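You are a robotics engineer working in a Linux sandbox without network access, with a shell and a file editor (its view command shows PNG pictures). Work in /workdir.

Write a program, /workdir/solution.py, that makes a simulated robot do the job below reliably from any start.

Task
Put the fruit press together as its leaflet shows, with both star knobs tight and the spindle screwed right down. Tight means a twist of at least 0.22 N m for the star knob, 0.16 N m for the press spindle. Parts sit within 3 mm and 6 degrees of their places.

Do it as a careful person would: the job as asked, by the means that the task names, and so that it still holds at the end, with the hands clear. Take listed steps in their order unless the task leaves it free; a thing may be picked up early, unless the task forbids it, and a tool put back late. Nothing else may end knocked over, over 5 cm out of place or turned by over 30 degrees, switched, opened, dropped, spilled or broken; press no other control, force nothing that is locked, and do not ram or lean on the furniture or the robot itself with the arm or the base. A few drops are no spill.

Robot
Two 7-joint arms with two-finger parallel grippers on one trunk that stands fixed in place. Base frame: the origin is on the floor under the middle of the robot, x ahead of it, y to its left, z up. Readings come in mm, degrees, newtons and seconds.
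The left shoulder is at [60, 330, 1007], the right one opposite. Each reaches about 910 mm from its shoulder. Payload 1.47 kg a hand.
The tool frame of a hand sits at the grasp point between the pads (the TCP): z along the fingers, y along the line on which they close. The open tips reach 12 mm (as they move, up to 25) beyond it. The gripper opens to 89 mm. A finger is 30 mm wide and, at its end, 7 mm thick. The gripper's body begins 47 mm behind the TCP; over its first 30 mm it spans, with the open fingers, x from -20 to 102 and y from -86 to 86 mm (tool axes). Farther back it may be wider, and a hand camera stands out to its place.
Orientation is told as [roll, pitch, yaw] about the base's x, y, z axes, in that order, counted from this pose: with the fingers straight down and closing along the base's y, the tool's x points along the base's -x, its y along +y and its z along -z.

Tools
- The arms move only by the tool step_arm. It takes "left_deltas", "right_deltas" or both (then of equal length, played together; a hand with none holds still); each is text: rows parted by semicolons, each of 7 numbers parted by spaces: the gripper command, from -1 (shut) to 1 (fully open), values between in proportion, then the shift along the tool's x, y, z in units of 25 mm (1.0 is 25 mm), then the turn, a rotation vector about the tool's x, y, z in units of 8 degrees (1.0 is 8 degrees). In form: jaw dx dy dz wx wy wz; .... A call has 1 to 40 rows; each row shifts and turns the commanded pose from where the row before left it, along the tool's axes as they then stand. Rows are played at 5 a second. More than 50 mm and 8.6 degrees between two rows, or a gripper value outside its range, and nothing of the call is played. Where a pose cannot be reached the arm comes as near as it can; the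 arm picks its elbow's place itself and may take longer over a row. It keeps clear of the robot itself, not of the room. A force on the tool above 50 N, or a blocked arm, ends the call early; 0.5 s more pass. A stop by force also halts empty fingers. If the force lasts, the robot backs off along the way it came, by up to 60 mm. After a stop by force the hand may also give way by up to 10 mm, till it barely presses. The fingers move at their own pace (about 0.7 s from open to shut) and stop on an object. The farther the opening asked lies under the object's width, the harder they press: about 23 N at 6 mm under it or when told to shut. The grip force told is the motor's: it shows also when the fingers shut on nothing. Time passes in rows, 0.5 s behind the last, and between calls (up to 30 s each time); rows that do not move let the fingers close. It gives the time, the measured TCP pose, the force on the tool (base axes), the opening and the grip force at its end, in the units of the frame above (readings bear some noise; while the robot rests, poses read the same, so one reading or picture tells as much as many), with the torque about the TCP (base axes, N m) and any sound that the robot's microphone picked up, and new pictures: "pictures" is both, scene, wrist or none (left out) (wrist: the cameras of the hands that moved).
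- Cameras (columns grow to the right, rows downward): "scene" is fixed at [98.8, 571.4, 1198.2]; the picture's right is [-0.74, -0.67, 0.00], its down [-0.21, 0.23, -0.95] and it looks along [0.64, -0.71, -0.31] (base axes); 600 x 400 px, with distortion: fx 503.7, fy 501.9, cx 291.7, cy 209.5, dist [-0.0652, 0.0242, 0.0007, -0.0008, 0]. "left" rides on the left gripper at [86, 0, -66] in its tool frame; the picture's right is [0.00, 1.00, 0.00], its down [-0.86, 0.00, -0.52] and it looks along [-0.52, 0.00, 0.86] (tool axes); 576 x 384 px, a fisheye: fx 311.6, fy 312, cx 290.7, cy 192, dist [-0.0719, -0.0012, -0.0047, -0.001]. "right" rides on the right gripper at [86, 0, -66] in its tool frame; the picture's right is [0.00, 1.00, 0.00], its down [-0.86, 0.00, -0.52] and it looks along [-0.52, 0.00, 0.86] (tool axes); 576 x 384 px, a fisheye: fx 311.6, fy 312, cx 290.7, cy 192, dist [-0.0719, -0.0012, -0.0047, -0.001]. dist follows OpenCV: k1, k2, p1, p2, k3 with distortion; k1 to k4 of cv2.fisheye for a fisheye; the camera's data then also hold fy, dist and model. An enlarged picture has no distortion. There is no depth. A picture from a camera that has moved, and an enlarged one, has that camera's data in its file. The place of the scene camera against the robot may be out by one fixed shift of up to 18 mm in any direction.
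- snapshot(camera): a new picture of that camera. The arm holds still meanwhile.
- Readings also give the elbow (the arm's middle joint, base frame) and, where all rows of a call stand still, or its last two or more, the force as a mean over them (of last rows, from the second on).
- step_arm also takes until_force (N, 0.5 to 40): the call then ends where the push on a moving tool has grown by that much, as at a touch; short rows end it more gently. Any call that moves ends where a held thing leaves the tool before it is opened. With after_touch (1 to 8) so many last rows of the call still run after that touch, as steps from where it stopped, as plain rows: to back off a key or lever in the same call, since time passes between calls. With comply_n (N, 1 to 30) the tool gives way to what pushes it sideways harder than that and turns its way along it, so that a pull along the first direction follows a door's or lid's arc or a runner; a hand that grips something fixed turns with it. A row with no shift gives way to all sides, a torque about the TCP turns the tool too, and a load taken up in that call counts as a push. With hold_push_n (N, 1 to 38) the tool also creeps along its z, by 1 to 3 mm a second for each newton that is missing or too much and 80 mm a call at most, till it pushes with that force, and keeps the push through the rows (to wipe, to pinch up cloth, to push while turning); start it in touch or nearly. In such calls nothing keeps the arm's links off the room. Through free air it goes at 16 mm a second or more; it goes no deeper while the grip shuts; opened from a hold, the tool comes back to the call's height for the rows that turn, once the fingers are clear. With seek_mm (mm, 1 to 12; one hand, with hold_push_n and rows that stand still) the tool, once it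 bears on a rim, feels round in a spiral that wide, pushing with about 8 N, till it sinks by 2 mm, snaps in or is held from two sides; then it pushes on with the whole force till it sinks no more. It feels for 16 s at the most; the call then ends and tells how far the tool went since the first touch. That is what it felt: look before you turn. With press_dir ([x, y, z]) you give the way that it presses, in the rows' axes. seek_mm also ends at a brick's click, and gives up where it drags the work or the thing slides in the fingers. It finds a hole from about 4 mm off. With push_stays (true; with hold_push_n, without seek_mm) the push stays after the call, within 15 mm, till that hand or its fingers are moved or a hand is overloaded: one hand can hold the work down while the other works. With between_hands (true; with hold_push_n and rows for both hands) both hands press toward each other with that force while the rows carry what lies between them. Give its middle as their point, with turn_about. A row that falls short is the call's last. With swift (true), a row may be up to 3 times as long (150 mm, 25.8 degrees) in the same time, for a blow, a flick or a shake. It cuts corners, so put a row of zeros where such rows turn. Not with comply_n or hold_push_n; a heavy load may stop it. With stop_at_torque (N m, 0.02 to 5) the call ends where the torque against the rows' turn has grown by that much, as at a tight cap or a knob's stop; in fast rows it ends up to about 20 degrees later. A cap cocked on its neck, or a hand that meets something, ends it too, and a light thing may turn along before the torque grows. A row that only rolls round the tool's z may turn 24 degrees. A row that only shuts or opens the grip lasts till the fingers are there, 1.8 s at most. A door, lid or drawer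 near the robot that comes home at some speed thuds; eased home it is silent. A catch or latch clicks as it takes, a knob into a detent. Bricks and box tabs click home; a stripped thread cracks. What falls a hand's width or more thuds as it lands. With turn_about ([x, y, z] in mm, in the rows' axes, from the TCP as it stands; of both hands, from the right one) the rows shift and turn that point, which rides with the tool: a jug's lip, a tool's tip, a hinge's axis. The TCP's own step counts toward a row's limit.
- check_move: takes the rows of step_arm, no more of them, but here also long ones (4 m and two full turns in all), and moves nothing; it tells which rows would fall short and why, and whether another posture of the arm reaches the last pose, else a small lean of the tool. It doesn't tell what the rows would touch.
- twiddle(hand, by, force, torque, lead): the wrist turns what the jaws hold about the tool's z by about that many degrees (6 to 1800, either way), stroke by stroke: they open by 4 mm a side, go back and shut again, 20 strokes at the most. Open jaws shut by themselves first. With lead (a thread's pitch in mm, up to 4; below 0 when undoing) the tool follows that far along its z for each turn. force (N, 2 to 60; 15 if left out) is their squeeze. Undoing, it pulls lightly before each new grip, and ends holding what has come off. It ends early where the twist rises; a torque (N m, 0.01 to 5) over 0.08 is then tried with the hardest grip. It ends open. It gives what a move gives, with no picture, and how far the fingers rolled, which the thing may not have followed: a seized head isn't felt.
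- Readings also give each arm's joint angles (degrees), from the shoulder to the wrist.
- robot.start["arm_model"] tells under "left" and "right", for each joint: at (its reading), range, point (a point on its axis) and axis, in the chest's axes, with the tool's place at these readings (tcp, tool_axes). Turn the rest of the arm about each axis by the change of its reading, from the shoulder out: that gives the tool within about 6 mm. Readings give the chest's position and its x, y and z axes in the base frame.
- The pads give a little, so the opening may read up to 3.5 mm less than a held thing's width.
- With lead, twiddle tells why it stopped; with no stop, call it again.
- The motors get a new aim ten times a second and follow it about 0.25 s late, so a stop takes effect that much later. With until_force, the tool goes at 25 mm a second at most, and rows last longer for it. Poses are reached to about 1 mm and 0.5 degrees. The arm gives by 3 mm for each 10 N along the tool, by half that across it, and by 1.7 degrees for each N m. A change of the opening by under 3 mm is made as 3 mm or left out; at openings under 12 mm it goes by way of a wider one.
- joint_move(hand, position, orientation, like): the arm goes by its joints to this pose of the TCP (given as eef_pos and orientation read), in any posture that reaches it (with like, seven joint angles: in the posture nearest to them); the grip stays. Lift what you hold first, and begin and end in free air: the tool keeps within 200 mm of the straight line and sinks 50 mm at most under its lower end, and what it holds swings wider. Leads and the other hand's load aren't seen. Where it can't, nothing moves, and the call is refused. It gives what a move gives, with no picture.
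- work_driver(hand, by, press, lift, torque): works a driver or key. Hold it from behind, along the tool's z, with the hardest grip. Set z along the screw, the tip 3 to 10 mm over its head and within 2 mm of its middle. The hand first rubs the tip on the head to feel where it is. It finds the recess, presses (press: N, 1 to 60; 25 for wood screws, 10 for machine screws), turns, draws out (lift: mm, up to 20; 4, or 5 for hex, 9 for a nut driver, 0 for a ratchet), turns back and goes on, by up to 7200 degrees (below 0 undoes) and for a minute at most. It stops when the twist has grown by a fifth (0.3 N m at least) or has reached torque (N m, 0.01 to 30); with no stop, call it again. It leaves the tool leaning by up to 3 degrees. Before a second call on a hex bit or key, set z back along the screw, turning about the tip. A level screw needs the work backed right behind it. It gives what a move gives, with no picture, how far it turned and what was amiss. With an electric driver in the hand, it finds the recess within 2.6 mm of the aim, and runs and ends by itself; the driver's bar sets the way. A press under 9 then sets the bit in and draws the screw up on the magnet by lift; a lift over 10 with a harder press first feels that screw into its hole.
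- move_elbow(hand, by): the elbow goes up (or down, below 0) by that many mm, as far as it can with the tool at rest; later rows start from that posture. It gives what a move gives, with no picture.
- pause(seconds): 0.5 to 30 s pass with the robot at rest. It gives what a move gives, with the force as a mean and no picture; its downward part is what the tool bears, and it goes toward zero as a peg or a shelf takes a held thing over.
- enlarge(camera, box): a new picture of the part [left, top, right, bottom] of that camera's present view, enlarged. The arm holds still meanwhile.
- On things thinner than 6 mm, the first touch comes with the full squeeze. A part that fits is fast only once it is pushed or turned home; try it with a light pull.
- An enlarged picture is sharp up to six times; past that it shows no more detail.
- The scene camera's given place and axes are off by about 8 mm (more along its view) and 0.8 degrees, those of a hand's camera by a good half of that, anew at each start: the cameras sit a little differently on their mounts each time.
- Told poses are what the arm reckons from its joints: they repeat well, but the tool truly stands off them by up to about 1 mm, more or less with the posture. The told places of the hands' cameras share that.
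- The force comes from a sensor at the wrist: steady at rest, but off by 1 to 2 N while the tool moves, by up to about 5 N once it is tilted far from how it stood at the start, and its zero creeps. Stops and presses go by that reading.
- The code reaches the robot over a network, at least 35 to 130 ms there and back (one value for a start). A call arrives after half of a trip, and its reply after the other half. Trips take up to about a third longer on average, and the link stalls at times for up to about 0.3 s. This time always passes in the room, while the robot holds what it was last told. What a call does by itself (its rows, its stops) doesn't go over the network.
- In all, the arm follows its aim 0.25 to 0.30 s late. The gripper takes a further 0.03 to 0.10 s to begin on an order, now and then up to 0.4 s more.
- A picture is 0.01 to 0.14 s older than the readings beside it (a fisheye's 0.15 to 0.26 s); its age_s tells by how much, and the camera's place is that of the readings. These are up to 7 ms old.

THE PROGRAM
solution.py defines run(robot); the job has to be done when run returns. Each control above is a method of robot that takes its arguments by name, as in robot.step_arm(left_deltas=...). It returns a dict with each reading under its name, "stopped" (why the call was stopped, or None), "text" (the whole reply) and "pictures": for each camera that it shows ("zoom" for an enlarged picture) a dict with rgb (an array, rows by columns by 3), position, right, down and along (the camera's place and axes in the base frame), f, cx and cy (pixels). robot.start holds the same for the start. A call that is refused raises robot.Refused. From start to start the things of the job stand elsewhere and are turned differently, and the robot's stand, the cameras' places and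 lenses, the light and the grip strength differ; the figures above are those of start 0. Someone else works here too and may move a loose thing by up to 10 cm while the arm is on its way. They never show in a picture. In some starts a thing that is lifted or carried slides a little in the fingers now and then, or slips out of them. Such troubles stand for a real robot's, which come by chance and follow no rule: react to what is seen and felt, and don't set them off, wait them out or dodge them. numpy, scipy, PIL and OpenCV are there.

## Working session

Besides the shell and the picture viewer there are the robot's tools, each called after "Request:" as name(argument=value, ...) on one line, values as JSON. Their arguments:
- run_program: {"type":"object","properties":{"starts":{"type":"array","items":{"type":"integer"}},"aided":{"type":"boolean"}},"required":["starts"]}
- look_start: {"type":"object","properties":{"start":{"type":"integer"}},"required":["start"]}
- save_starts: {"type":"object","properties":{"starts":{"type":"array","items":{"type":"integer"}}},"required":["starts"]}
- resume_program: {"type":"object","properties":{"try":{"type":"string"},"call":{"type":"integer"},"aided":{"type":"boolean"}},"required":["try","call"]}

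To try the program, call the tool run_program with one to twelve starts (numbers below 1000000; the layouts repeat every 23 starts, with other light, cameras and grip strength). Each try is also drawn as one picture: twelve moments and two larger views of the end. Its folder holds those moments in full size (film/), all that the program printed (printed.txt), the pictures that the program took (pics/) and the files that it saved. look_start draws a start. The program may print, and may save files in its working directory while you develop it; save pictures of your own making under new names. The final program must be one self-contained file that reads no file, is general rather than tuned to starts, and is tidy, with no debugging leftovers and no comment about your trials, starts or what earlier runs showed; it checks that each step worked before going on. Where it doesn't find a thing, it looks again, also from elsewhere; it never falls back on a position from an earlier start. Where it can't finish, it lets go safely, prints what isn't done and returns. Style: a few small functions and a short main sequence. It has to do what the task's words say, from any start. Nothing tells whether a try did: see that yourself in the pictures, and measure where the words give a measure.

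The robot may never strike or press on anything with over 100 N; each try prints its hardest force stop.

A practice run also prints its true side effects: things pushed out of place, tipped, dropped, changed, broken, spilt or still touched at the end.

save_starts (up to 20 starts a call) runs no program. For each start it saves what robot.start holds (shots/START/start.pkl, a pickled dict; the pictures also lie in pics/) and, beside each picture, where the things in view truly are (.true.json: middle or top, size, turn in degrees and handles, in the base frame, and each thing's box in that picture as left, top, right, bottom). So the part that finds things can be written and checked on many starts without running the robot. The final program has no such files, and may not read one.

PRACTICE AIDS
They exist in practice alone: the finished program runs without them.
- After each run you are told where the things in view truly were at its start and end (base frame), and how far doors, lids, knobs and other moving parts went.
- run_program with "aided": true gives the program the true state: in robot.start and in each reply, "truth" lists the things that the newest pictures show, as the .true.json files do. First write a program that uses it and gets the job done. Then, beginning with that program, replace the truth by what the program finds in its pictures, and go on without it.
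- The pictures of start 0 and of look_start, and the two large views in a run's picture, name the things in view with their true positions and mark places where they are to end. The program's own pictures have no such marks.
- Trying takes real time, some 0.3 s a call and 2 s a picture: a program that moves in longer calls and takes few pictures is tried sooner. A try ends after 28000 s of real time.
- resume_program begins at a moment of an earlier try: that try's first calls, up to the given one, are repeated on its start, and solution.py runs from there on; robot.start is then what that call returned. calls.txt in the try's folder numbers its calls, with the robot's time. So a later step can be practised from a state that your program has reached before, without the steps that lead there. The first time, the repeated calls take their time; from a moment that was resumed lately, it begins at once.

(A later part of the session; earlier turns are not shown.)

```bash
cd /workdir; cat src/3_vision.py src/4_plan.py
```

```text
# ---------------------------------------------------------------- measuring in pictures

# The middle and spread of brightness, red over green and green over blue, as logarithms relative to the table.
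COLOURS = {"table": ((-0.05, 0, 0), (0.35, 0.05, 0.08)), "red": ((-0.9, 0.8, -0.1), (0.6, 0.3, 0.15)),
           "wood": ((-0.65, 0.24, 0.16), (0.45, 0.08, 0.13)), "pale wood": ((-0.25, 0.18, 0.22), (0.4, 0.09, 0.11)),
           "brass": ((-0.3, 0.19, 0.7), (0.5, 0.15, 0.3)), "steel": ((0.1, -0.05, -0.15), (0.6, 0.07, 0.08)),
           "black": ((-1.9, -0.05, -0.1), (0.9, 0.15, 0.17)), "slate": ((-0.95, 0.04, -0.04), (0.35, 0.07, 0.09)),
           "paper": ((0.35, -0.02, -0.13), (0.3, 0.07, 0.1))}


class View:
    """An enlarged picture from a hand's camera."""

    def __init__(self, picture, arm):
        self.arm, self.rgb = arm, picture["rgb"]
        self.f, self.centre = picture["f"], np.array([picture["cx"], picture["cy"]])
        self.hand = Thing(hand_shape(round(arm.width)), arm.pose)
        lab = cv2.cvtColor(cv2.GaussianBlur(self.rgb.astype(np.float32) / 255, (0, 0), 0.9), cv2.COLOR_RGB2Lab)
        self.slopes = [cv2.Sobel(lab, -1, *axis, scale=1 / 8) for axis in ((1, 0), (0, 1))]

    @property
    def camera(self):
        return self.hand.pose @ CAMERA @ self.arm.mount

    def project(self, points):
        local = moved(inv(self.camera), points)
        return self.centre + self.f * local[..., :2] / np.maximum(local[..., 2:], 5)

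    def sample(self, image, points):
        """The image's values where the points (rows by columns) show; zero outside."""
        return cv2.remap(image, self.project(points).astype(np.float32), None, cv2.INTER_LINEAR)

    def uncovered(self, things):
        """One where neither the hand nor any of the things covers the picture, else zero."""
        mask = np.ones(self.rgb.shape[:2], np.float32)
        for thing in [self.hand, *things]:
            for solid in thing.shape.solids:
                outline = cv2.convexHull(self.project(moved(thing.pose, solid.corners)).astype(np.int32))
                cv2.polylines(cv2.fillConvexPoly(mask, outline, 0), [outline], True, 0, 13 if thing is self.hand else 3)
        return mask

    def tones(self):
        """Brightness, red over green and green over blue, as logarithms."""
        logs = np.log(cv2.GaussianBlur(self.rgb.astype(np.float32), (0, 0), 0.8) + 4)
        return np.dstack([logs.mean(axis=2), logs[..., 0] - logs[..., 1], logs[..., 1] - logs[..., 2]])

    def table_tones(self, table):
        """The tones of the table top, which fills most of a wide picture."""
        level = grid(*(range(low, high, 10) for low, high in zip(*TABLE)), [table])[None]
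        pixels = self.sample(self.tones(), level)[self.sample(self.uncovered([]), level) > 0.99]
        return np.median(pixels[np.argsort(pixels[:, 0])][int(0.45 * len(pixels)):int(0.7 * len(pixels))], axis=0)

    def likeness(self, colour):
        """How much each pixel is like the named colour."""
        middle, spread = np.float32(COLOURS[colour])
        return np.exp(-0.5 * (((self.tones() - self.arm.table_tones - middle) / spread) ** 2).sum(axis=2))

    def hidden(self, points, things):
        """Which points are out of the picture or behind one of the things."""
        pixels, eye = self.project(points), self.camera[:3, 3]
        hidden = (pixels.min(axis=1) < 4) | (pixels.max(axis=1) > len(self.rgb) - 5)
        rays = (points - eye) / norm(points - eye, axis=1, keepdims=True)
        for thing in things:
            near = ~hidden & (norm(np.cross(rays, thing.middle - eye), axis=1) < thing.shape.radius)
            if near.any():
                hidden[near] = thing.hides(points[near], eye)
        return hidden

    def outline(self, thing, others, count=260):
        """Points on the thing's visible outline, their outward normals in the picture, and the visible share."""
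        edges = []
        for solid in thing.shape.solids:
            if solid.seen:
                corners = moved(thing.pose, solid.corners)
                loop = corners[cv2.convexHull(self.project(corners).astype(np.float32), returnPoints=False)[:, 0]]
                edges.append(np.stack([loop, np.roll(loop, -1, axis=0)], axis=1))
        edges = np.vstack(edges)
        along = np.diff(self.project(edges), axis=1)[:, 0]
        length = np.minimum(norm(along, axis=1), 2 * len(self.rgb))
        ends = np.cumsum(length)
        marks = np.arange(1, ends[-1], max(2.5, ends[-1] / 5 / count))
        which = np.searchsorted(ends, marks)
        points = edges[which, 1] + ((ends[which] - marks) / length[which])[:, None] * (edges[which, 0] - edges[which, 1])
        normals = along[which, ::-1] * (1, -1) / norm(along[which], axis=1, keepdims=True)
        own = np.flatnonzero(~thing.hides(points, self.camera[:3, 3]))
        keep = own[~self.hidden(points[own], others if thing.shape is TIPS else [self.hand, *others])]
        share = len(keep) / max(len(own), 1)
        keep = keep[::len(keep) // count + 1]
        return points[keep], normals[keep], share

    def edge_strength(self, points, normals, offsets):
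        """How sharply the colour changes across the outline (0 to 1), at these offsets along its normals."""
        at = (self.project(points)[:, None] + offsets[:, None] * normals[:, None]).astype(np.float32)
        dx, dy = (cv2.remap(slope, at, None, cv2.INTER_CUBIC) for slope in self.slopes)
        nx, ny = normals[:, 0, None, None], normals[:, 1, None, None]
        change = np.maximum(norm(dx * nx + dy * ny, axis=2) - norm(dx * ny - dy * nx, axis=2), 0)
        return change / (change + 1.5)

    def rates(self, points, normals, frame):
        """How far each outline point moves along its normal for a unit step along and about the frame's axes."""
        pixels = self.project(points)
        steps = (frame @ nudge(step) @ inv(frame) for step in 0.1 * np.eye(6))
        return np.column_stack([10 * ((self.project(moved(step, points)) - pixels) * normals).sum(axis=1) for step in steps])


def best_grid_step(strength_at, rates, spans):
    """The step within the spans that lays an outline on the most edges; the grid's spacing, also in pixels."""
    pixels = spans * np.sqrt((rates ** 2).mean(axis=0))
    blur = 1.0
    while np.prod(2 * (pixels / blur).round() + 1) > 7000:
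        blur *= 1.15
    counts = (pixels / blur).round().astype(int)
    steps = np.array(list(itertools.product(*(np.linspace(-s, s, 2 * n + 1) if n else [0] for s, n in zip(spans, counts)))))
    offsets = (steps @ rates.T).round().astype(int)
    reach = np.abs(offsets).max() + 1
    strength = strength_at(np.arange(-reach, reach + 1.0)).astype(np.float32)
    strength = cv2.dilate(strength, np.ones((1, 2 * int(blur / 1.6) + 1)))
    strength = cv2.GaussianBlur(strength, (0, 1), 0.5 * blur, sigmaY=0.1)
    score = strength[np.arange(len(rates)), offsets + reach].mean(axis=1)
    score -= 0.01 * ((steps / np.maximum(spans, 1e-9)) ** 2).sum(axis=1)
    return steps[score.argmax()], spans / np.maximum(counts, 1), blur


def nearest_edges(strength_at, reach):
    """For each outline point the offset of the likeliest edge within reach, and that edge's strength."""
    offsets = np.arange(-reach - 0.25, reach + 0.5, 0.25)
    strength = strength_at(offsets)
    inner = strength[:, 1:-1]
    peaks = inner * (inner >= strength[:, :-2]) * (inner > strength[:, 2:])
    best = (peaks * np.exp(-0.7 * (offsets[1:-1] / reach) ** 2)).argmax(axis=1)
    return offsets[1:-1][best], peaks[np.arange(len(peaks)), best]


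Match = namedtuple("Match", "pose score share weight")


def fit(views, thing, spans, others=(), frame=None):
    """Lays the thing's outline on the pictures' edges, by steps within spans along and about the frame's axes.

    The score tells how much of the visible outline lies on edges, the share how much of the outline is visible,
    and the weight (a matrix) how well each step is known.
    """
    frame = shift(*thing.middle) if frame is None else frame
    others = [other for other in others if other is not thing]
    spans, total, trial = np.array(spans, float), np.zeros(6), Thing(thing.shape, thing.pose)
    free, search, blur = spans > 0, spans, np.inf
    for reach in (None, None, None, 3.0, 2.0, 2.0):
        if reach is None and blur < 1.6:
            continue
        outlines = [(view, *view.outline(trial, others)) for view in views]
        share = max(outline[3] for outline in outlines)
        outlines = [outline[:3] for outline in outlines if len(outline[1]) >= 12]
        if not outlines:
            return Match(thing.pose, 0.0, 0.0, None)
        rates = np.vstack([view.rates(points, normals, frame @ nudge(total)) for view, points, normals in outlines])

        def strength_at(offsets):
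            return np.vstack([view.edge_strength(points, normals, offsets) for view, points, normals in outlines])

        if reach is None:
            step, spacing, blur = best_grid_step(strength_at, rates, search)
            total, search = total + step, np.minimum(1.5 * spacing, spans)
        else:
            offsets, strength = nearest_edges(strength_at, reach)
            step, prior = np.zeros(free.sum()), 4 / spans[free] ** 2
            trust = 20 * len(outlines) / len(rates) / (0.15 + 0.05 * (rates[:, :3] ** 2).sum(axis=1).mean())
            for _ in range(5):
                misses = offsets - rates[:, free] @ step
                weighted = trust * rates[:, free].T * strength ** 2 / (1 + (misses / 0.9) ** 2)
                weight = weighted @ rates[:, free] + np.diag(prior)
                step = np.linalg.solve(weight, weighted @ offsets - prior * total[free])
            total[free] += step
        trial.pose = frame @ nudge(total) @ inv(frame) @ thing.pose
    return Match(trial.pose, float(np.mean(np.minimum(strength / 0.55, 1) * (np.abs(misses) < 1.4))), share, weight)


# ---------------------------------------------------------------- telling things by their colours

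def placed(values):
    """The poses for rows of x, y, z, slope and yaw."""
    poses = np.tile(np.eye(4), (len(values), 1, 1))
    poses[:, :3, :3], poses[:, :3, 3] = Rotation.from_euler("xz", values[:, 3:], degrees=True).as_matrix(), values[:, :3]
    return poses


class Overview:
    """What some pictures together tell of the colour at any point, with the given things left out."""

    def __init__(self, views, things):
        self.masks, self.layers = {view: view.uncovered(things) for view in views}, {}

    def agreement(self, colour, points):
        """How much the points (rows by columns) look like the colour."""
        if colour.startswith("no "):
            return 1 - self.agreement(colour[3:], points)
        if colour not in self.layers:
            self.layers[colour] = {view: np.dstack([view.likeness(colour) * mask, mask]) for view, mask in self.masks.items()}
        sums = sum(view.sample(layer, points) for view, layer in self.layers[colour].items())
        return (sums[..., 0] + 0.03) / (sums[..., 1] + 0.2)

    def scores(self, marks, values):
        """How well the marks agree with the pictures at each of the placings."""
        poses = placed(values)
        shares = [self.agreement(colour, points @ poses[:, :3, :3].transpose(0, 2, 1) + poses[:, None, :3, 3]).mean(axis=1)
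                  for colour, points in marks]
        return np.prod(shares, axis=0) ** (1 / len(marks))

    def candidates(self, marks, area, levels, slope):
        """The four likeliest placings of the marks that lie apart, each with its score, by a random search."""
        low, high = (*area[0], levels[0], -slope, -200), (*area[1], levels[1], slope, 200)
        rng, (colour, points), found = np.random.default_rng(0), marks[0], []
        tries = np.vstack([batch[np.argsort(-self.scores([(colour, rng.choice(points, 2))], batch))[:600]]
                           for batch in rng.uniform(low, high, (10, 16000, 5))])
        best, swing = tries[np.argsort(-self.scores(marks, tries))[:150]], 50 / np.ptp(points, axis=0).max(initial=40)
        for spread in (16, 12, 9, 6, 4, 3, 2, 1.5):
            steps = rng.normal(0, spread, (150, 16, 5)) * (1, 1, 1, 2 * swing, 2 * swing) * rng.integers(0, 2, (150, 16, 5))
            tries = np.clip(np.hstack([best[:, None], best[:, None] + steps]), low, high)
            scores = self.scores(marks, tries.reshape(-1, 5)).reshape(150, -1)
            best = tries[np.arange(150), scores.argmax(axis=1)]
        for score, pose in sorted(zip(scores.max(axis=1), placed(best)), key=lambda pair: -pair[0]):
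            if len(found) < 4 and all(norm(pose[:2, 3] - other[:2, 3]) > 20 for _, other in found):
                found.append((score, pose))
        return found


# ---------------------------------------------------------------- planning clear of things

HOVER = 55
# A goal is a pose on a host, reached straight down from hover above it, the last part (entry) in a fit. The thing may
# be let go at one of the gaps above it; swing is the clockwise turn that starts its thread there.
Goal = namedtuple("Goal", "host pose hover entry gaps swing", defaults=(HOVER, 0, (0,), 0))
Stance = namedtuple("Stance", "cost pose thing gap", defaults=(0,))
Leg = namedtuple("Leg", "arm grip take put goal")
PADS = np.r_[np.tile((0, 0.5, 2, 3, 4), 2), np.full(6, 4), 58, 68, 60, 60, 60]


def box_gaps(boxes, points):
    """The distance from each box to the nearest of the points."""
    outside = np.maximum(np.maximum(boxes[:, :1] - points, points - boxes[:, 1:]), 0)
    return np.sqrt((outside ** 2).sum(axis=2).min(axis=1))


def lowest(poses, boxes, pads):
    """The level of the lowest of the padded boxes at each of the poses."""
    up = poses[..., 2, :3]
    return poses[..., 2, 3] + (up @ boxes.mean(axis=1).T - np.abs(up) @ (boxes[:, 1] - boxes[:, 0]).T / 2 - pads).min(axis=-1)


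def way_out(tool, grip):
    """The poses by which the open hand leaves a grip."""
    back = tool @ shift(z=-grip.lead)
    return [back, raised(back, HOVER)]


def stances_at(goal, shape, thing=None):
    """The poses in which a thing may be let go at a goal."""
    spins = [turn("z", angle) for angle in range(0, 360, 15)] if goal.swing else shape.spins
    return [Stance(gap / 4, raised(goal.pose, gap) @ spin, thing, gap) for gap in goal.gaps for spin in spins]


def cheapest_way(costs, fees):
    """The (hold, place) pairs of the takes and puts that lead most cheaply from place 0 to place 1."""
    onward = np.where(np.arange(costs.shape[1]) == 1, 0, np.inf)
    for _ in range(5):
        puts = costs + onward
        takes = costs + (fees + puts.min(axis=1))[:, None]
        onward[2:] = takes.min(axis=0)[2:]
    way, place = [], 0
    while place != 1 and np.isfinite(takes[:, place].min()):
        hold = takes[:, place].argmin()
        way += [(hold, place), (hold, puts[hold].argmin())]
        place = way[-1][1]
    return way


class Bench:
    """The two arms, and what is known of the table and the things on it."""

    def __init__(self, robot):
        self.arms = [Arm(robot, side) for side in ("right", "left")]
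        self.table, self.things, self.active = 740.0, [], None

    def all(self, shape, fitted=False):
        return [thing for thing in self.things if thing.shape is shape and thing.fitted == fitted]

    def nearest_arm(self, point):
        return min(self.arms, key=lambda arm: norm(point - arm.shoulder))

    def gap(self, pose, boxes, pads, skip, horizon=17):
        """The least distance, up to horizon, from the padded boxes at this pose to the table and the things."""
        pads, inverse = np.broadcast_to(pads, len(boxes)), inv(pose)
        least = min(horizon, lowest(pose, boxes, pads) - self.table)
        for thing in self.things:
            near = box_gaps(boxes, moved(inverse, [thing.middle])) - pads < thing.shape.radius + least
            if thing is not skip and least > 0 and near.any():
                points, reach = moved(inverse @ thing.pose, thing.shape.points), (pads[near] + least)[:, None]
                points = points[((points > (boxes[near, 0] - reach).min(axis=0))
                                 & (points < (boxes[near, 1] + reach).max(axis=0))).all(axis=1)]
                if len(points):
                    least = min(least, (box_gaps(boxes[near], points) - pads[near]).min())
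        return least

    def clearance(self, arm, tool, opening, skip=None):
        """How far the hand, the wrist and the forearm keep from everything."""
        wrist = arm.wrist(tool)[0]
        links = moved(inv(tool), arm.shoulder + wrist * (1 - np.array([[0], [80], [160], [240]]) / norm(wrist)))
        balls = np.vstack([(0, 0, -246), links])[:, None].repeat(2, axis=1)
        return self.gap(tool, np.vstack([hand_boxes(round(opening)), balls]), PADS, skip)

    def is_clear(self, arm, poses, opening, load, grip, slack):
        """Whether the hand and its load keep 9 mm, less the slack, from everything at all these poses."""
        return all(self.clearance(arm, pose, opening, load) > 9 - slack
                   and (not load or self.gap(pose @ inv(grip), load.shape.boxes, 0, load) > 9 - max(slack, 0))
                   for pose in poses[::-3] + poses[-2::-3] + poses[-3::-3])

    def route(self, arm, start, end, opening, load=None, grip=None, slack=0):
        """The corners of a short clear way that rises straight from start and sinks straight to end, or None."""
        def column(pose):
            rise = (raised(pose, height) for height in (0, 20, 45, 70, 95, 125, 160, 200, 250))
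            return [next(rise), *itertools.takewhile(lambda above: np.isfinite(arm.strain(above, slack)), rise)]

        def length(a, b):
            step, near_edge = step_between(a, b), max(640 - b[0, 3], 0) if load else 0
            return max(norm(step[:3]), 5 * norm(step[3:])) + (40 + 2 * near_edge) * (norm(step) > 1)

        first, last, halfway = column(start), column(end), start @ nudge(step_between(start, end) / 2)
        vias = [shift(min(600 - pose[0, 3], -50)) @ pose for pose in (start, end)]
        between = (vias[0][:3, 3] + vias[1][:3, 3]) / 2
        vias.append(shift(*between) @ pointing(bearing(between - arm.shoulder), 25))
        vias += [shift(x - halfway[0, 3]) @ halfway for x in (640, 675, 770) if load]
        corners = first + [raised(pose, self.table + z - pose[2, 3]) for pose in vias for z in (200, 270, 330)] + last
        left = [length(corner, end) for corner in corners]
        queue, reached = [(length(start, pose) + left[i], [i]) for i, pose in enumerate(first)], set()
        while queue:
            queue.sort(reverse=True)
            total, way = queue.pop()
            if way[-1] in reached:
                continue
            a, b = corners[way[-2:][0]], corners[way[-1]]
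            poses = line(a, b, 14, 6)
            if np.isfinite(arm.strain(np.array(poses), slack)).all() and self.is_clear(arm, [a] + poses, opening, load, grip, slack):
                if way[-1] >= len(corners) - len(last):
                    return [start, *(corners[i] for i in way), end]
                reached.add(way[-1])
                queue += [(total - left[way[-1]] + length(b, corners[i]) + left[i], way + [i])
                          for i in range(len(first), len(corners)) if i not in reached]
        return None

    def lowered(self, arm, poses):
        """The way through the poses, sunk until the load is carried just clear of what stands below."""
        def is_free(pose):
            return (np.isfinite(arm.strain(pose)) and self.clearance(arm, pose, arm.width, arm.load) > 16
                    and self.gap(pose @ inv(arm.grip), arm.load.shape.boxes, 0, arm.load) > 16)

        places = np.array(poses)[:, :3, 3]
        drops = [0, *(next(drop for drop in range(0, 400, 12) if not is_free(raised(pose, -12 - drop))) for pose in poses[1:-1]), 0]
        apart = norm(places[:, None, :2] - places[:, :2], axis=2)
        levels = np.minimum((places[:, 2] - drops - 1.3 * np.maximum(apart - 12, 0)).max(axis=1), places[:, 2])
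        way = [raised(pose, level - pose[2, 3]) for pose, level in zip(poses, levels)]
        return way[:1] + [b for a, b, drop in zip(way, way[1:], places[1:, 2] - levels[1:]) if drop < 1 or norm(step_between(a, b)) > 1]

    def follow_route(self, arm, end):
        """Takes the arm to the tool pose end; a load is carried low and slowly."""
        trip = arm, arm.pose, end, max(arm.width, arm.opening), arm.load, arm.grip
        way = self.route(*trip, slack=-7) or self.route(*trip, slack=1) or self.route(*trip, slack=5)
        if not way:
            raise Trouble(f"no clear way for the {arm.side} arm")
        poses = way[:1]
        for a, b in zip(way, way[1:]):
            if norm(step_between(a, b)) > 1:
                poses += line(a, b, 22 if arm.load else 40) + [b]
        arm.travel((self.lowered(arm, poses) if arm.load else poses)[1:-1] or [end])

    def move(self, arm, end, opening=None):
        """Takes the arm and its load to the tool pose end, with the other arm out of the way."""
        if self.active not in (None, arm) or arm.is_contorted() and not arm.load:
            self.park(self.active or arm)
        self.active = arm
        arm.opening = arm.opening if opening is None else opening
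        try:
            self.follow_route(arm, end)
        except FellShort:
            self.park(arm)
            self.active = arm
            self.follow_route(arm, end)

    def parking(self, arm):
        return shift(620, np.sign(arm.shoulder[1]) * 540, self.table + 340) @ pointing(0, 25)

    def park(self, arm):
        """Takes the arm aside, and its joints back into their posture."""
        try:
            self.follow_route(arm, self.parking(arm))
        except FellShort:
            arm.play(line(arm.pose, raised(arm.pose, self.table + 340 - arm.pose[2, 3])))
        if arm.pose[2, 3] > self.table + 280:
            arm.swing_to(self.parking(arm))
        self.active = None

    def stations(self, thing):
        """Goals at which a thing can be put down to be gripped anew: the freest spots of the table, or its stand."""
        shape = thing.shape
        taken = np.vstack([moved(other.pose, other.shape.points[::5]) for other in self.things if other is not thing])
        goals = [Goal(stand, raised(stand.pose, 4), HOVER, PILOT) for stand in self.all(STAND) if shape is SPINDLE]
        for y in range(-480, 481, 120):
            spots = grid(range(540, 741, 20), range(y - 50, y + 51, 20), [self.table])
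            rooms = np.minimum(KDTree(taken[:, :2]).query(spots[:, :2])[0], np.minimum(spots[:, 0] - 470, 780 - spots[:, 0]) + 20)
            for rest in RESTS[shape]:
                if rooms.max() > norm(moved(rest, shape.points)[:, :2], axis=1).max() + 20:
                    goals += [Goal(None, shift(*spots[rooms.argmax()]) @ turn("z", angle) @ rest)
                              for angle in range(0, shape.period if is_upright(rest) else 360, 20)]
        return goals

    def efforts(self, grips, stances, goal):
        """How awkward it is for each arm and grip (rows) to hold a thing at each of a goal's stances."""
        poses, grips = np.array([stance.pose for stance in stances]), np.array([grip.pose for grip in grips])[:, None]
        tools = np.array([poses @ grips, shift(z=goal.hover) @ poses @ grips, poses @ turn("z", -goal.swing) @ grips])
        costs = 4 * np.abs(tools[0, ..., 2, 1]) + [stance.cost for stance in stances]
        costs[lowest(tools[0], hand_boxes(24), 0) < self.table] = np.inf
        return np.vstack([costs + arm.strain(tools).max(axis=0) for arm in self.arms])

    def room(self, arm, grip, stance, swing):
        """How much room the hand has at a stance: open and shut, through the swing, and on its way in."""
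        tools = [stance.pose @ turn("z", -angle) @ grip.pose for angle in np.arange(0, swing + 1, 20)]
        trials = [(tool, opening, stance.thing) for tool in tools for opening in (grip.opening, grip.width)]
        trials += [(raised(way_out(tools[0], grip)[0], height), grip.opening, None) for height in (0, 18, 36) if grip.lead]
        room = 15
        for trial in trials:
            room = min(room, self.clearance(arm, *trial)) if room > 1.5 else room
        return room

    def best_clear(self, arm, grip, stances, efforts, swing=0):
        """The best of the stances in which the hand has room; tight ones cost more."""
        best = Stance(np.inf, None, None)
        for i in itertools.takewhile(lambda i: efforts[i] < best.cost, np.argsort(efforts)):
            room = self.room(arm, grip, stances[i], swing)
            if room > 1.5 and efforts[i] + 4 / room < best.cost:
                best = stances[i]._replace(cost=efforts[i] + 4 / room)
        return best

    def first_leg(self, things, goals, failures):
        """The first leg of the easiest way to bring one of the things to the first goal, by the others if need be, or None.

        Room is checked only for the ways that look best.
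        """
        shape, only = things[0].shape, things[0] if len(things) == 1 else None
        holds, goals = list(itertools.product(self.arms, GRIPS[shape])), [Goal(None, None), *goals]
        places = [[Stance(0, thing.pose @ spin, thing) for thing in things for spin in shape.spins]]
        places += [stances_at(place, shape, only) for place in goals[1:]]
        efforts = [self.efforts(GRIPS[shape], stances, place) for stances, place in zip(places, goals)]
        costs, checked = np.column_stack([effort.min(axis=1) for effort in efforts]), {}
        costs[:, 2:] += 2.5
        costs[[grip.cost >= ROUGH for _, grip in holds], 1] = np.inf
        fees = [6 + grip.cost + (arm is not self.active)
                + sum(2 + 3 * (leg.grip is grip) for leg in failures if leg.arm is arm) for arm, grip in holds]
        while way := cheapest_way(costs, fees):
            if all(step in checked for step in way):
                leg = Leg(*holds[way[0][0]], checked[way[0]], checked[way[1]], goals[way[1][1]])
                if self.route(leg.arm, raised(leg.take.pose @ leg.grip.pose, HOVER), raised(
                        leg.put.pose @ leg.grip.pose, leg.goal.hover), leg.grip.width, leg.take.thing, leg.grip.pose):
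                    return leg
                costs[way[1]] = np.inf
            for hold, place in way:
                if (hold, place) not in checked:
                    checked[hold, place] = self.best_clear(*holds[hold], places[place], efforts[place][hold], goals[place].swing)
                    costs[hold, place] = checked[hold, place].cost
                    if np.isinf(costs[hold, place]):
                        break
        return None

    def plan(self, things, goal, failures):
        """The next leg toward the goal: straight there or else by stations, for a stray thing or else for any."""
        for group in [[thing] for thing in things if thing.astray] + [[thing for thing in things if not thing.astray]]:
            leg = group and (self.first_leg(group, [goal], failures)
                             or self.first_leg(group, [goal, *self.stations(group[0])], failures))
            if leg:
                return leg
        return None

    def stowing(self, leg):
        """The leg that puts the load of an unfinished one down at the handiest station."""
        thing, grip = leg.take.thing, leg.grip._replace(pose=leg.arm.grip)
        puts = [(self.best_clear(leg.arm, grip, stances, self.efforts([grip], stances, goal)[self.arms.index(leg.arm)]), goal)
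                for goal in self.stations(thing) for stances in [stances_at(goal, thing.shape, thing)]]
        puts = [(put, goal) for put, goal in puts if put.pose is not None]
        if not puts:
            raise Trouble(f"no place to put the {thing.shape.name} down")
        return Leg(leg.arm, grip, leg.take, *min(puts, key=lambda pair: pair[0].cost + norm(step_between(thing.pose, pair[0].pose)[3:]) / 20))
```

```bash
cd /workdir; cat src/5_find.py; cat hooks/*.py
```

```text
# ---------------------------------------------------------------- finding the things

STOCK = {LEAFLET: 1, RACK: 1, HOOP: 1, PLATE: 1, BEAM: 1, SPINDLE: 1, STAND: 1, SLEEVE: 2, KNOB: 2}
SIDES = (-65, 56), (0, 6), (65, 56), (0, 42)


def look_from(bench, arm, tool, point, radius):
    """A picture of all within radius of point, from the nearest pose to tool that the arm reaches in the clear."""
    outward = square_to(UP, tool[:3, 3] - arm.shoulder)
    for _ in range(50):
        if not np.isfinite(arm.strain(shift(*13 * outward) @ tool)):
            tool = shift(*-8 * outward) @ tool
        elif bench.clearance(arm, tool, 30) < 17:
            tool = raised(tool, 10)
    bench.move(arm, tool, 0)
    return arm.picture(moved(tool @ CAMERA, (0, 0, 400)) if point is None else point, radius)


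def look_down(bench, arm, x, y):
    """A wide picture from high over this place."""
    return look_from(bench, arm, shift(x, y, bench.table + 340) @ pointing(0, 31), None, 1000)


def look_round(bench, arm, point, radius, distance, sides):
    """Pictures of a place from several sides, each given as a heading away from the arm's and a lean."""
    tools = [pointing(bearing(point - arm.shoulder) + aside, lean) for aside, lean in sides]
    return [look_from(bench, arm, shift(*point - moved(tool @ CAMERA, (0, 0, distance))) @ tool, point, radius) for tool in tools]


def survey(bench, offset=0):
    """Looks over the whole table, and notes its colour as each camera sees it."""
    views = [look_down(bench, arm, x + offset, np.sign(arm.shoulder[1]) * (y - offset))
             for arm in bench.arms for x, y in ((700, 550), (570, 400), (700, 240), (570, 90))]
    for arm in bench.arms:
        arm.table_tones = np.median([view.table_tones(bench.table) for view in views if view.arm is arm], axis=0)
    return views


def yaw_span(thing, degrees):
    """How far to search a thing's turn about the upright; not at all for a round one."""
    return degrees if thing.shape.period > 15 or not is_upright(thing.pose) else 0


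def find(bench, views, shape):
    """The best match for a thing of this shape that stands on the table and is none of the known things, or None."""
    overview, reach = Overview(views, bench.things), 4 + shape.radius / 20
    best, least = None, 0.22
    for rest in [shift(z=4), *RESTS[SPINDLE]] if shape is SPINDLE else [UPRIGHT]:
        for likeness, placing in overview.candidates([(colour, moved(rest, points)) for colour, points in shape.marks],
                                                     TABLE, (bench.table, bench.table), 0):
            if likeness > least:
                thing = Thing(shape, placing @ rest)
                match = fit(views, thing, (reach, reach, 0, 0, 0, yaw_span(thing, 36 if shape is KNOB else 9)), bench.things)
                quality = likeness * match.score * min(2 * match.share, 1)
                if match.score > 0.45 and quality > least:
                    best, least = Thing(shape, match.pose), quality
    return best


def calibrate(bench, base, views, spans):
    """Finds from the base and the fingertips how each camera sits on its hand, and where the base truly stands."""
    frame = shift(*base.middle)
    matches = [(view, match) for view in views for match in [fit([view], base, spans, bench.things)] if match.score > 0.45]
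    if any(sum(view.arm is arm for view, _ in matches) < 3 for arm in bench.arms):
        raise Trouble("the base is not seen well enough")
    tips = [(view.arm, moved(inv(view.camera) @ match.pose, TIPS.middle)) for view in views for match in
            [fit([view], Thing(TIPS, view.hand.pose), (0, 9, 9, 0, 0, 0), frame=view.hand.pose)] if match.score > 0.55]
    play = np.diag(np.repeat([0.6, 0.06], 3) ** 2)
    scales = [np.linalg.cholesky(inv(inv(match.weight) + play)).T for _, match in matches]

    def unpack(values):
        mounts = dict(zip(bench.arms, map(nudge, values[:12].reshape(2, 6))))
        return mounts, frame @ shift(*values[12:15]) @ turn("z", values[15]) @ inv(frame) @ base.pose

    def misses(values):
        mounts, pose = unpack(values)
        seen = (view.camera @ inv(view.hand.pose @ CAMERA @ mounts[view.arm]) @ pose @ inv(match.pose) for view, match in matches)
        steps = [scale @ step_between(frame, move @ frame) for scale, move in zip(scales, seen)]
        asides = [np.cross(moved(inv(CAMERA @ mounts[arm]), TIPS.middle), tip / norm(tip)) / 0.4 for arm, tip in tips]
        return np.r_[np.ravel(steps), np.ravel(asides), values[:12] / np.tile(np.repeat([5, 0.5], 3), 2)]

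    mounts, base.pose = unpack(least_squares(misses, np.zeros(16), loss="soft_l1", f_scale=2).x)
    for arm in bench.arms:
        arm.mount = mounts[arm]
    bench.table = base.pose[2, 3]


def take_stock(bench, views):
    """Adds those things to the bench that are still unknown and show in the views; true if none is missing then."""
    for shape, count in STOCK.items():
        for _ in range(count - len(bench.all(shape))):
            thing = find(bench, views, FULL_RACK if shape is RACK else shape)
            if not thing:
                break
            bench.things.append(Thing(shape, thing.pose))
            if shape is RACK:
                bench.things += [Thing(STAVE, thing.pose @ slot) for slot in SLOTS]
            if shape is SPINDLE and is_upright(thing.pose) and not bench.all(STAND):
                under = fit(views, Thing(STAND, raised(thing.pose, -4)), (1, 1, 0, 0, 0, 90), bench.things)
                bench.things.append(Thing(STAND, under.pose))
    return all(len(bench.all(shape)) == count for shape, count in STOCK.items())


def get_bearings(bench):
    """Finds the base, calibrates the cameras on it, and finds everything else."""
    for arm in bench.arms:
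        arm.swing_to(bench.parking(arm))
    views = survey(bench)
    base = find(bench, views, BASE) or find(bench, survey(bench, 50), BASE)
    if not base:
        raise Trouble("the base is not found")
    base.pose = base.pose @ turn("z", 180 * (base.pose[0, 0] < 0))
    bench.things.append(base)
    close_views = [view for arm in bench.arms[::-1] for view in
                   look_round(bench, arm, base.pose[:3, 3] + 50 * UP, 200, 330, ((-50, 38), (0, 10), (50, 38), (0, 45)))]
    calibrate(bench, base, close_views, (14, 14, 14, 1.2, 1.2, 1.5))
    if not take_stock(bench, views):
        take_stock(bench, survey(bench, 50))
    calibrate(bench, base, close_views, (3, 3, 3, 0.6, 0.6, 0.6))


def fallen_marks(shape, rest):
    """The marks of a thing that lies as given, in a frame of points where its main colour does not show."""
    points = moved(rest, shape.points)
    (x0, y0, _), (x1, y1, _) = points.min(axis=0) - 11, points.max(axis=0) + 11
    frame = np.vstack([grid((x0, x1), np.linspace(y0, y1, 6)[1:-1], [5]), grid(np.linspace(x0, x1, 6)[1:-1], (y0, y1), [5])])
    marks = [mark for mark in shape.marks if mark[0] != "table"] if rest[2, 2] > 0.9 or not shape.body else [shape.body]
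    return [(colour, moved(rest, points)) for colour, points in marks] + [("no " + marks[0][0], frame)]


def guesses(bench, views, shape, area):
    """How a fallen thing may lie in the area, be it on the base or the rack: (likeness, placing, rest), the best first."""
    overviews = Overview(views, bench.things), Overview(views, [thing for thing in bench.things if thing.shape not in (BASE, RACK)])
    return sorted(((*candidate, rest) for overview in overviews for rest in RESTS[shape] for candidate in overview.candidates(
        fallen_marks(shape, rest), area, (bench.table, bench.table + 60), 45)), key=lambda guess: -guess[0])


def around(point, reach):
    return point[:2] - reach, point[:2] + reach


def examine(bench, shape, point):
    """The thing of this shape near the point, as it shows from all sides, or None. It likelier rests flat on the table."""
    views = look_round(bench, bench.nearest_arm(point), point, shape.radius + 90, 220 + shape.radius, SIDES)
    best, least, ideas = None, 0.5, guesses(bench, views, shape, around(point, 50))
    for rest in RESTS[shape]:
        for likeness, placing, _ in [idea for idea in ideas if idea[2] is rest][:2]:
            propped = Thing(shape, placing @ rest)
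            flat = Thing(shape, shift(*propped.middle[:2], bench.table) @ turn("z", bearing(placing[:, 0])) @ rest)
            yaw = yaw_span(flat, 36 if shape is KNOB else 12)
            for thing, spans, bonus in ((flat, (9, 9, 0, 0, 0, yaw), 0.08), (propped, (7, 9, 7, 12, 7, yaw), 0)):
                frame = shift(*thing.middle) @ turn("z", bearing(placing[:, 0]))
                thing.pose = fit(views, thing, spans, bench.things, frame).pose
                match = fit(views, thing, np.divide(spans, 3), bench.things, frame)
                sunk = bench.table - moved(match.pose, shape.points)[:, 2].min()
                if likeness > 0.45 and match.share > 0.4 and sunk < 5 and match.score + bonus > least:
                    best, least = Thing(shape, match.pose), match.score + bonus
    return best


def search(bench, shape, near=None):
    """Looks for a thing that has gone astray, near a point or else all over the table; true if it is found."""
    if near is None:
        views, area = survey(bench, 30), TABLE
    else:
        x, y, area = np.clip(near[0], 620, 800), near[1], around(near, 280)
        views = [look_down(bench, bench.nearest_arm(near), x + dx, y + dy) for dx, dy in ((-90, -110), (10, -60), (10, 60), (-90, 110))]
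    tried = []
    for likeness, placing, rest in guesses(bench, views, shape, area):
        point = moved(placing @ rest, shape.middle)
        if likeness > 0.5 and len(tried) < 3 and all(norm(point[:2] - other[:2]) > 45 for other in tried):
            tried.append(point)
            if thing := examine(bench, shape, point):
                thing.astray = True
                bench.things.append(thing)
                return True
    return False
import pickle, time
LOG=[]
class Spy:
    def __init__(s,r): s.r=r; s.start=r.start; s.Refused=r.Refused; s.last=r.start
    def __getattr__(s,n):
        def f(**k):
            r=getattr(s.r,n)(**k)
            if 'left_eef_pos' in r: s.last=r
            if n=='enlarge': LOG.append(dict(hand=k['camera'],pic=r['pictures']['zoom'],read={a:b for a,b in s.last.items() if a not in('pictures','truth')},truth=r.get('truth')))
            return r
        return f
def spare(arm,tool):
    back=tool[:3,3]-246.8*tool[:3,2]-arm.shoulder
    h=back@tool[:3,2]; rho=np.sqrt(back@back-h*h)
    return 648.8-np.hypot(rho-76,h)
def run(robot):
    t0=time.time()
    truth=robot.start['truth']
    robot=Spy(robot)
    ys=[t['centre'][1] for t in truth if t['name']=='basket stave']
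    yc=round((min(ys)-210)/50)*50
    print('yc',yc,len(ys))
    arms={s:Arm(robot,s) for s in('left','right')}
    for s,ys in(('right',(-560,-340,-120)),('left',(540,320,100))):
        a=arms[s]; a.opening=0
        for i,y in enumerate(ys):
            g=shift(660,y,1080)@pointing(0,31.2)
            if i==0:
                a.swing_to(g); a.travel([a.aim])
            else: a.travel(line(a.aim,g))
            a.picture(moved(a.pose@CAMERA,(0,0,440)),1000)
        c=np.array([725.,yc,780]); az=bearing(c-a.shoulder)
        for dh,lean in((0,12),(60,40),(0,62),(-60,40)):
            for off in range(0,200,10):
                R=pointing(az+dh,lean); cam=R@CAMERA
                p=c-330*cam[:3,2]-cam[:3,3]-off*np.array([np.cos(np.radians(az)),np.sin(np.radians(az)),0])
                g=shift(*p)@R
                if spare(a,g)>15: break
            print(s,dh,lean,off,p.round())
            if dh==60:
                rows=';'.join(' '.join('%.4f'%v for v in np.r_[-1,step_between(x,y)/(25,25,25,8,8,8)]) for x,y in((a.aim,g),(g,shift(x=300)@g)))
                t1=time.time(); r=robot.check_move(**{s+'_deltas':rows}); print(r,time.time()-t1)
            try: a.travel(line(a.aim,g))
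            except Trouble as e: print(e)
            a.picture(c+(0,0,20),200)
        a.travel(line(a.aim,shift(400,450*(1 if s=='left' else -1),1080)@pointing(0,31)))
        print(robot.last['text'])
    pickle.dump(dict(log=LOG,yc=yc,truth=truth,start={k:v for k,v in robot.start.items()}),open('log.pkl','wb'))
    print('real',time.time()-t0,t0)
# forced drops; cfg: drop={shape word: chance}, each, limit, seed
DROP=[None]; CASES=[]; RNG=[None]
_getattr=Spy.__getattr__
def _ga(s,n):
    f=_getattr(s,n)
    if n!='step_arm': return f
    def g(**k):
        side=[x for x in k if x.endswith('deltas')][0]; rows=k[side].split(';')
        if DROP[0] is None or len(rows)<6 or len(k)>1: return f(**k)
        rng=RNG[0]; DROP[0]=None; i=int(rng.integers(3,min(len(rows)-2,CFG.get('late',16)))); jaw=min(1,(s.last[side.replace('deltas','width')]+CFG.get('gap',7))/44.45-1)
        rows=rows[:i]+['%.3f '%jaw+r.split(' ',1)[1] for r in rows[i:i+3]]+['%.3f 0 0 0 0 0 0'%jaw]*3
        log('FORCED DROP row',i); f(**{side:';'.join(rows)}); f(**{side:'%.3f 0 0 -1.6 0 0 0'%jaw}); r=f(**{side:'-1 0 0 0 0 0 0'}); r['stopped']='the held thing left the tool'; return r
    return g
Spy.__getattr__=_ga
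_set_down=set_down; COUNT={}
def set_down(bench,leg):
    if RNG[0] is None: RNG[0]=np.random.default_rng(int(abs(bench.things[3].pose[0,3])*1000)+CFG.get('seed',0))
    th=leg.arm.load; chance=CFG.get('drop',{}).get(th.shape.name.split()[-1],0); key=(th.shape.name,len(bench.all(th.shape,True)))
    DROP[0]=True if not th.astray and RNG[0].random()<chance and COUNT.get(key,0)<CFG.get('each',1) else None
    COUNT[key]=COUNT.get(key,0)+(DROP[0] is not None)
    try: return _set_down(bench,leg)
    finally: DROP[0]=None
_put_in2=put_in
def put_in(bench,shape,goal):
    if time.time()-T0>CFG.get('limit',1e9): raise RuntimeError('time')
    return _put_in2(bench,shape,goal)
def tolerant(name,step):
    def f(bench,base):
        try: step(bench,base)
        except Trouble as e: log('STEP FAILED',name,e); _print('STEP FAILED',name,e)
    return name,f
STEPS[:]=[tolerant(*s) for s in STEPS]
_tk=tighten_knob
def tighten_knob(bench,knob):
    if not CFG.get('loose'): _tk(bench,knob)
_ts=tighten_spindle
def tighten_spindle(bench,sp):
    if not CFG.get('loose'): _ts(bench,sp)
def tooldesc(arm,t): return '(%.0f %.0f %.0f) lean%.0f h%.0f %s'%(*t[:3,3],angle_between(t[:3,2],-UP),bearing(t[:3,2]),'' if t[2,0]>=0 else 'CAMLOW')
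def desc(p):
    g=p.grip
    return '%s %s g%d w%d take %s c%.1f | put %s c%.1f gap%d %s'%(p.take.thing.shape.name,p.arm.side[0],([x is g for x in GRIPS[p.take.thing.shape]]+[True]).index(True),g.width,tooldesc(p.arm,p.take.pose@g.pose),p.take.cost%40,tooldesc(p.arm,p.put.pose@g.pose),p.put.cost,p.put.gap,'' if p.goal.host else 'STATION up%.0f'%abs(p.goal.pose[2,2]))
_take=take
def take(bench,leg):
    save(bench); log('TAKE',desc(leg)); return _take(bench,leg)
_print=print
def print(*a,**k): (k or log('SAY',*a)); _print(*a,**k)
_put_in=put_in
def put_in(bench,shape,goal):
    for t in bench.all(shape,True):
        if norm(t.pose[:2,3]-goal.pose[:2,3])<5: return t
    log('PUT_IN',shape.name,r1(goal.pose[:3,3]),'real %.0f'%(time.time()-T0))
    t=_put_in(bench,shape,goal); save(bench); log('DONE',shape.name); return t
_fit2=fit
def fit(views,thing,spans,others=(),frame=None):
    m=_fit2(views,thing,spans,others,frame); tr=getattr(views[0].arm.robot,'truth',None)
    if tr and len(views)==1:
        c=moved(m.pose,thing.shape.middle); n=[t for t in tr if thing.shape.name.split()[-1] in t['name']]
        if n:
            t=min(n,key=lambda t:norm(c-t['centre'])); log('      truth-fit',r1(t['centre']-c),'tilt',t['tilt'],'vs %.1f'%angle_between(m.pose[:3,2],UP),'yaw %.1f'%wrapped(t['yaw']-bearing(m.pose[:,0]),180))
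    return m
_tw=Arm.twist
def twist(s,axis):
    v=_tw(s,axis); log('      twist %.3f'%v); return v
Arm.twist=twist
T0=time.time()
def restore(robot,path):
    W=pickle.load(open(path,'rb')); s0=pickle.load(open('/workdir/shots/0/start.pkl','rb')); W0=pickle.load(open(os.path.join(os.path.dirname(path),'world.pkl'),'rb'))
    robot.start=dict(robot.start,arm_model=s0['arm_model'],pictures={k:W0['arms'][k]['lens'] for k in('left','right')})
    bench=Bench(robot); bench.table=W['table']; CALL[0]=W['call']
    for n,p,f in W['things']: t=Thing(SHAPES[n],p); t.fitted=f; bench.things.append(t)
    for a in bench.arms:
        a.mount=W['arms'][a.side]['mount']; a.opening=W['arms'][a.side]['opening']
        if a.side==W['active']: bench.active=a
    return bench
_run=run; _gb=get_bearings; _Bench=Bench; CFG={}
def run(robot):
    global Bench,get_bearings
    robot=Spy(robot); cfg=json.load(open('/workdir/tmp/cfg.json')) if os.path.exists('/workdir/tmp/cfg.json') else {}
    bench=restore(robot,cfg['state']) if robot.start['time']>0 else _Bench(robot)
    Bench=lambda r:bench
    def gb(b):
        if not b.things: _gb(b)
        log(inventory(b)); log('table',b.table,[r1(step_between(np.eye(4),a.mount),2) for a in b.arms]); save(b,'world.pkl')
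    get_bearings=gb
    key=['%d,%d'%tuple(t['centre'][:2]) for t in robot.start.get('truth',[]) if 'hoop' in t['name']]
    CFG.update(cfg); CFG.update(cfg.get(key[0] if key else '',{})); CFG['bench']=bench
    STEPS[:]=[s for s in STEPS if s[0] not in CFG.get('skip',[])]
    try: _run(robot)
    except Exception as e: log(traceback.format_exc()); _print('FAIL',repr(e))
    import resource; save(bench); log('END real %.0f'%(time.time()-T0),'rss',resource.getrusage(0).ru_maxrss>>10,'cpu %.0f'%time.process_time())
# record searches
SEARCHES=[]; TRUTHS=[]
def recs(views): return [(v.call,v.arm.side,v.tool,v.width,v.arm.mount) for v in views]
def stray_truth(bench,shape,truths):
    c={tuple(t['centre']):t for t in truths if shape.name.split()[-1] in t['name'] and all(norm(o.middle-t['centre'])>7 for o in bench.things if o.shape is shape)}
    return list(c.values())
_picture=Arm.picture
def picture(s,point,radius):
    v=_picture(s,point,radius); TRUTHS.extend(getattr(s.robot,'truth',None) or []); return v
Arm.picture=picture
_guesses=guesses
def guesses(bench,views,shape,area):
    g=_guesses(bench,views,shape,area); tr=stray_truth(bench,shape,TRUTHS)
    SEARCHES.append(dict(shape=shape.name,views=recs(views),area=area,things=dumpthings(bench.things),table=bench.table,truth=tr)); pickle.dump(SEARCHES,open('searches.pkl','wb'))
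    log('GUESS',len(SEARCHES)-1,shape.name,*['%.2f%s'%(s,r1(moved(p@r,shape.middle),0)) for s,p,r in g[:3]]); return g
_examine=examine
def examine(bench,shape,point):
    t=_examine(bench,shape,point); log('EXAMINED',t and r1(t.middle)+' up '+r1(t.pose[2,:3],2)); return t
_search=search
def search(bench,shape,near=None):
    TRUTHS.clear(); known=[t for t in bench.things]; log('SEARCH',shape.name,near if near is None else r1(near,0)); r=_search(bench,shape,near); keep=bench.things; bench.things=known
    log('FOUND' if r else 'NOT FOUND','truth',*[(t['centre'],t['tilt'],t['yaw']) for t in stray_truth(bench,shape,TRUTHS)]); bench.things=keep; save(bench); return r
_plan=Bench.plan
def plan(s,things,goal,failures):
    t=time.time(); leg=_plan(s,things,goal,failures)
    for th in things:
        if th.astray and (not leg or leg.take.thing is not th): log('NO PLAN for',th.shape.name,r1(th.middle,0)); save(s)
    log('  planned in %.1fs'%(time.time()-t)); return leg
Bench.plan=plan
import pickle, time, os, sys, traceback, json
SHAPES={s.name:s for s in(BASE,STAVE,RACK,HOOP,PLATE,SLEEVE,BEAM,KNOB,SPINDLE,STAND,LEAFLET)}
LOGF=None; FITS=[]; CALL=[0]; PICS={}
def log(*a):
    global LOGF
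    if LOGF is None: LOGF=open('log.txt','w')
    print('[%d]'%CALL[0],*a,file=LOGF,flush=True)
def r1(v,n=1): return '['+' '.join('%.*f'%(n,x) for x in np.ravel(v))+']'
class Spy:
    def __init__(s,r): s.r=r; s.start=r.start; s.Refused=r.Refused; s.last=r.start
    def __getattr__(s,n):
        def f(**k):
            CALL[0]+=1
            try: r=getattr(s.r,n)(**k)
            except s.r.Refused as e: log('REFUSED',n,e); raise
            if 'left_eef_pos' in r: s.last=r
            if n=='enlarge': r['pictures']['zoom']['call']=CALL[0]; s.truth=r.get('truth')
            elif n in('step_arm','joint_move','pause','twiddle'):
                for side in('left','right'):
                    if side+'_deltas' in k or k.get('hand')==side:
                        known=('time','chest','left_','right_','left joints','right joints')
                        extra=[l for l in r['text'].split('\n') if not l.startswith(known) and not l.startswith('truth')]
                        log('   ',side[0],'t%.0f'%r['time'],len(k.get(side+'_deltas','').split(';')),{a:b for a,b in k.items() if 'deltas' not in a and n=='step_arm' and a!='press_dir'} or '',r1(r[side+'_eef_pos']),r1(r[side+'_orientation']),'F',r1(r[side+'_wrist_force']),'T',r1(r[side+'_wrist_torque'],2),'w',r[side+'_width'],'j',r1(r[side+'_joint angles'],0),*extra)
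            return r
        return f
_View=View.__init__
def _vi(s,picture,arm): _View(s,picture,arm); s.call=picture.get('call'); s.width=arm.width; s.tool=arm.pose
View.__init__=_vi
def dumpthings(things): return [(t.shape.name,t.pose,t.fitted) for t in things]
_fit=fit
def fit(views,thing,spans,others=(),frame=None):
    t=time.time(); m=_fit(views,thing,spans,others,frame); F=shift(*thing.middle) if frame is None else frame
    step=step_between(F,m.pose@inv(thing.pose)@F)
    if len(views)==1 or m.score>.4: log('  fit',thing.shape.name,'pics',views[0].call,len(views),'at',r1(m.pose[:3,3]),'step',r1(step),'of',r1(spans,0),'score %.2f share %.2f'%(m.score,m.share),'%.1fs'%(time.time()-t))
    FITS.append(dict(views=[(v.call,v.arm.side,v.tool,v.width,v.arm.mount) for v in views],shape=thing.shape.name,before=thing.pose,after=m.pose,spans=spans,frame=frame,others=dumpthings(o for o in others if o is not thing),score=m.score,share=m.share))
    return m
def save(bench,name=None):
    pickle.dump(dict(things=dumpthings(bench.things),table=bench.table,call=CALL[0],active=bench.active and bench.active.side,
        arms={a.side:dict(mount=a.mount,opening=a.opening,shoulder=a.shoulder,lens=a.lens if name else None) for a in bench.arms}),open(name or 'state_%d.pkl'%CALL[0],'wb'))
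    pickle.dump(FITS,open('fits.pkl','wb'))
def inventory(bench):
    return ' '.join('%s(%.0f,%.0f|%.0f%s)'%(t.shape.name[-5:],*t.pose[:2,3],bearing(t.pose[:,0]),'L'*int(not is_upright(t.pose))) for t in bench.things if t.shape is not STAVE)
def run(robot):
    t0=time.time(); robot=Spy(robot); bench=Bench(robot)
    try:
        get_bearings(bench)
    except Exception: log(traceback.format_exc()); print('FAIL')
    log(inventory(bench)); log('table',bench.table,[r1(step_between(np.eye(4),a.mount),2) for a in bench.arms],'real',time.time()-t0)
    save(bench,'world.pkl')
```

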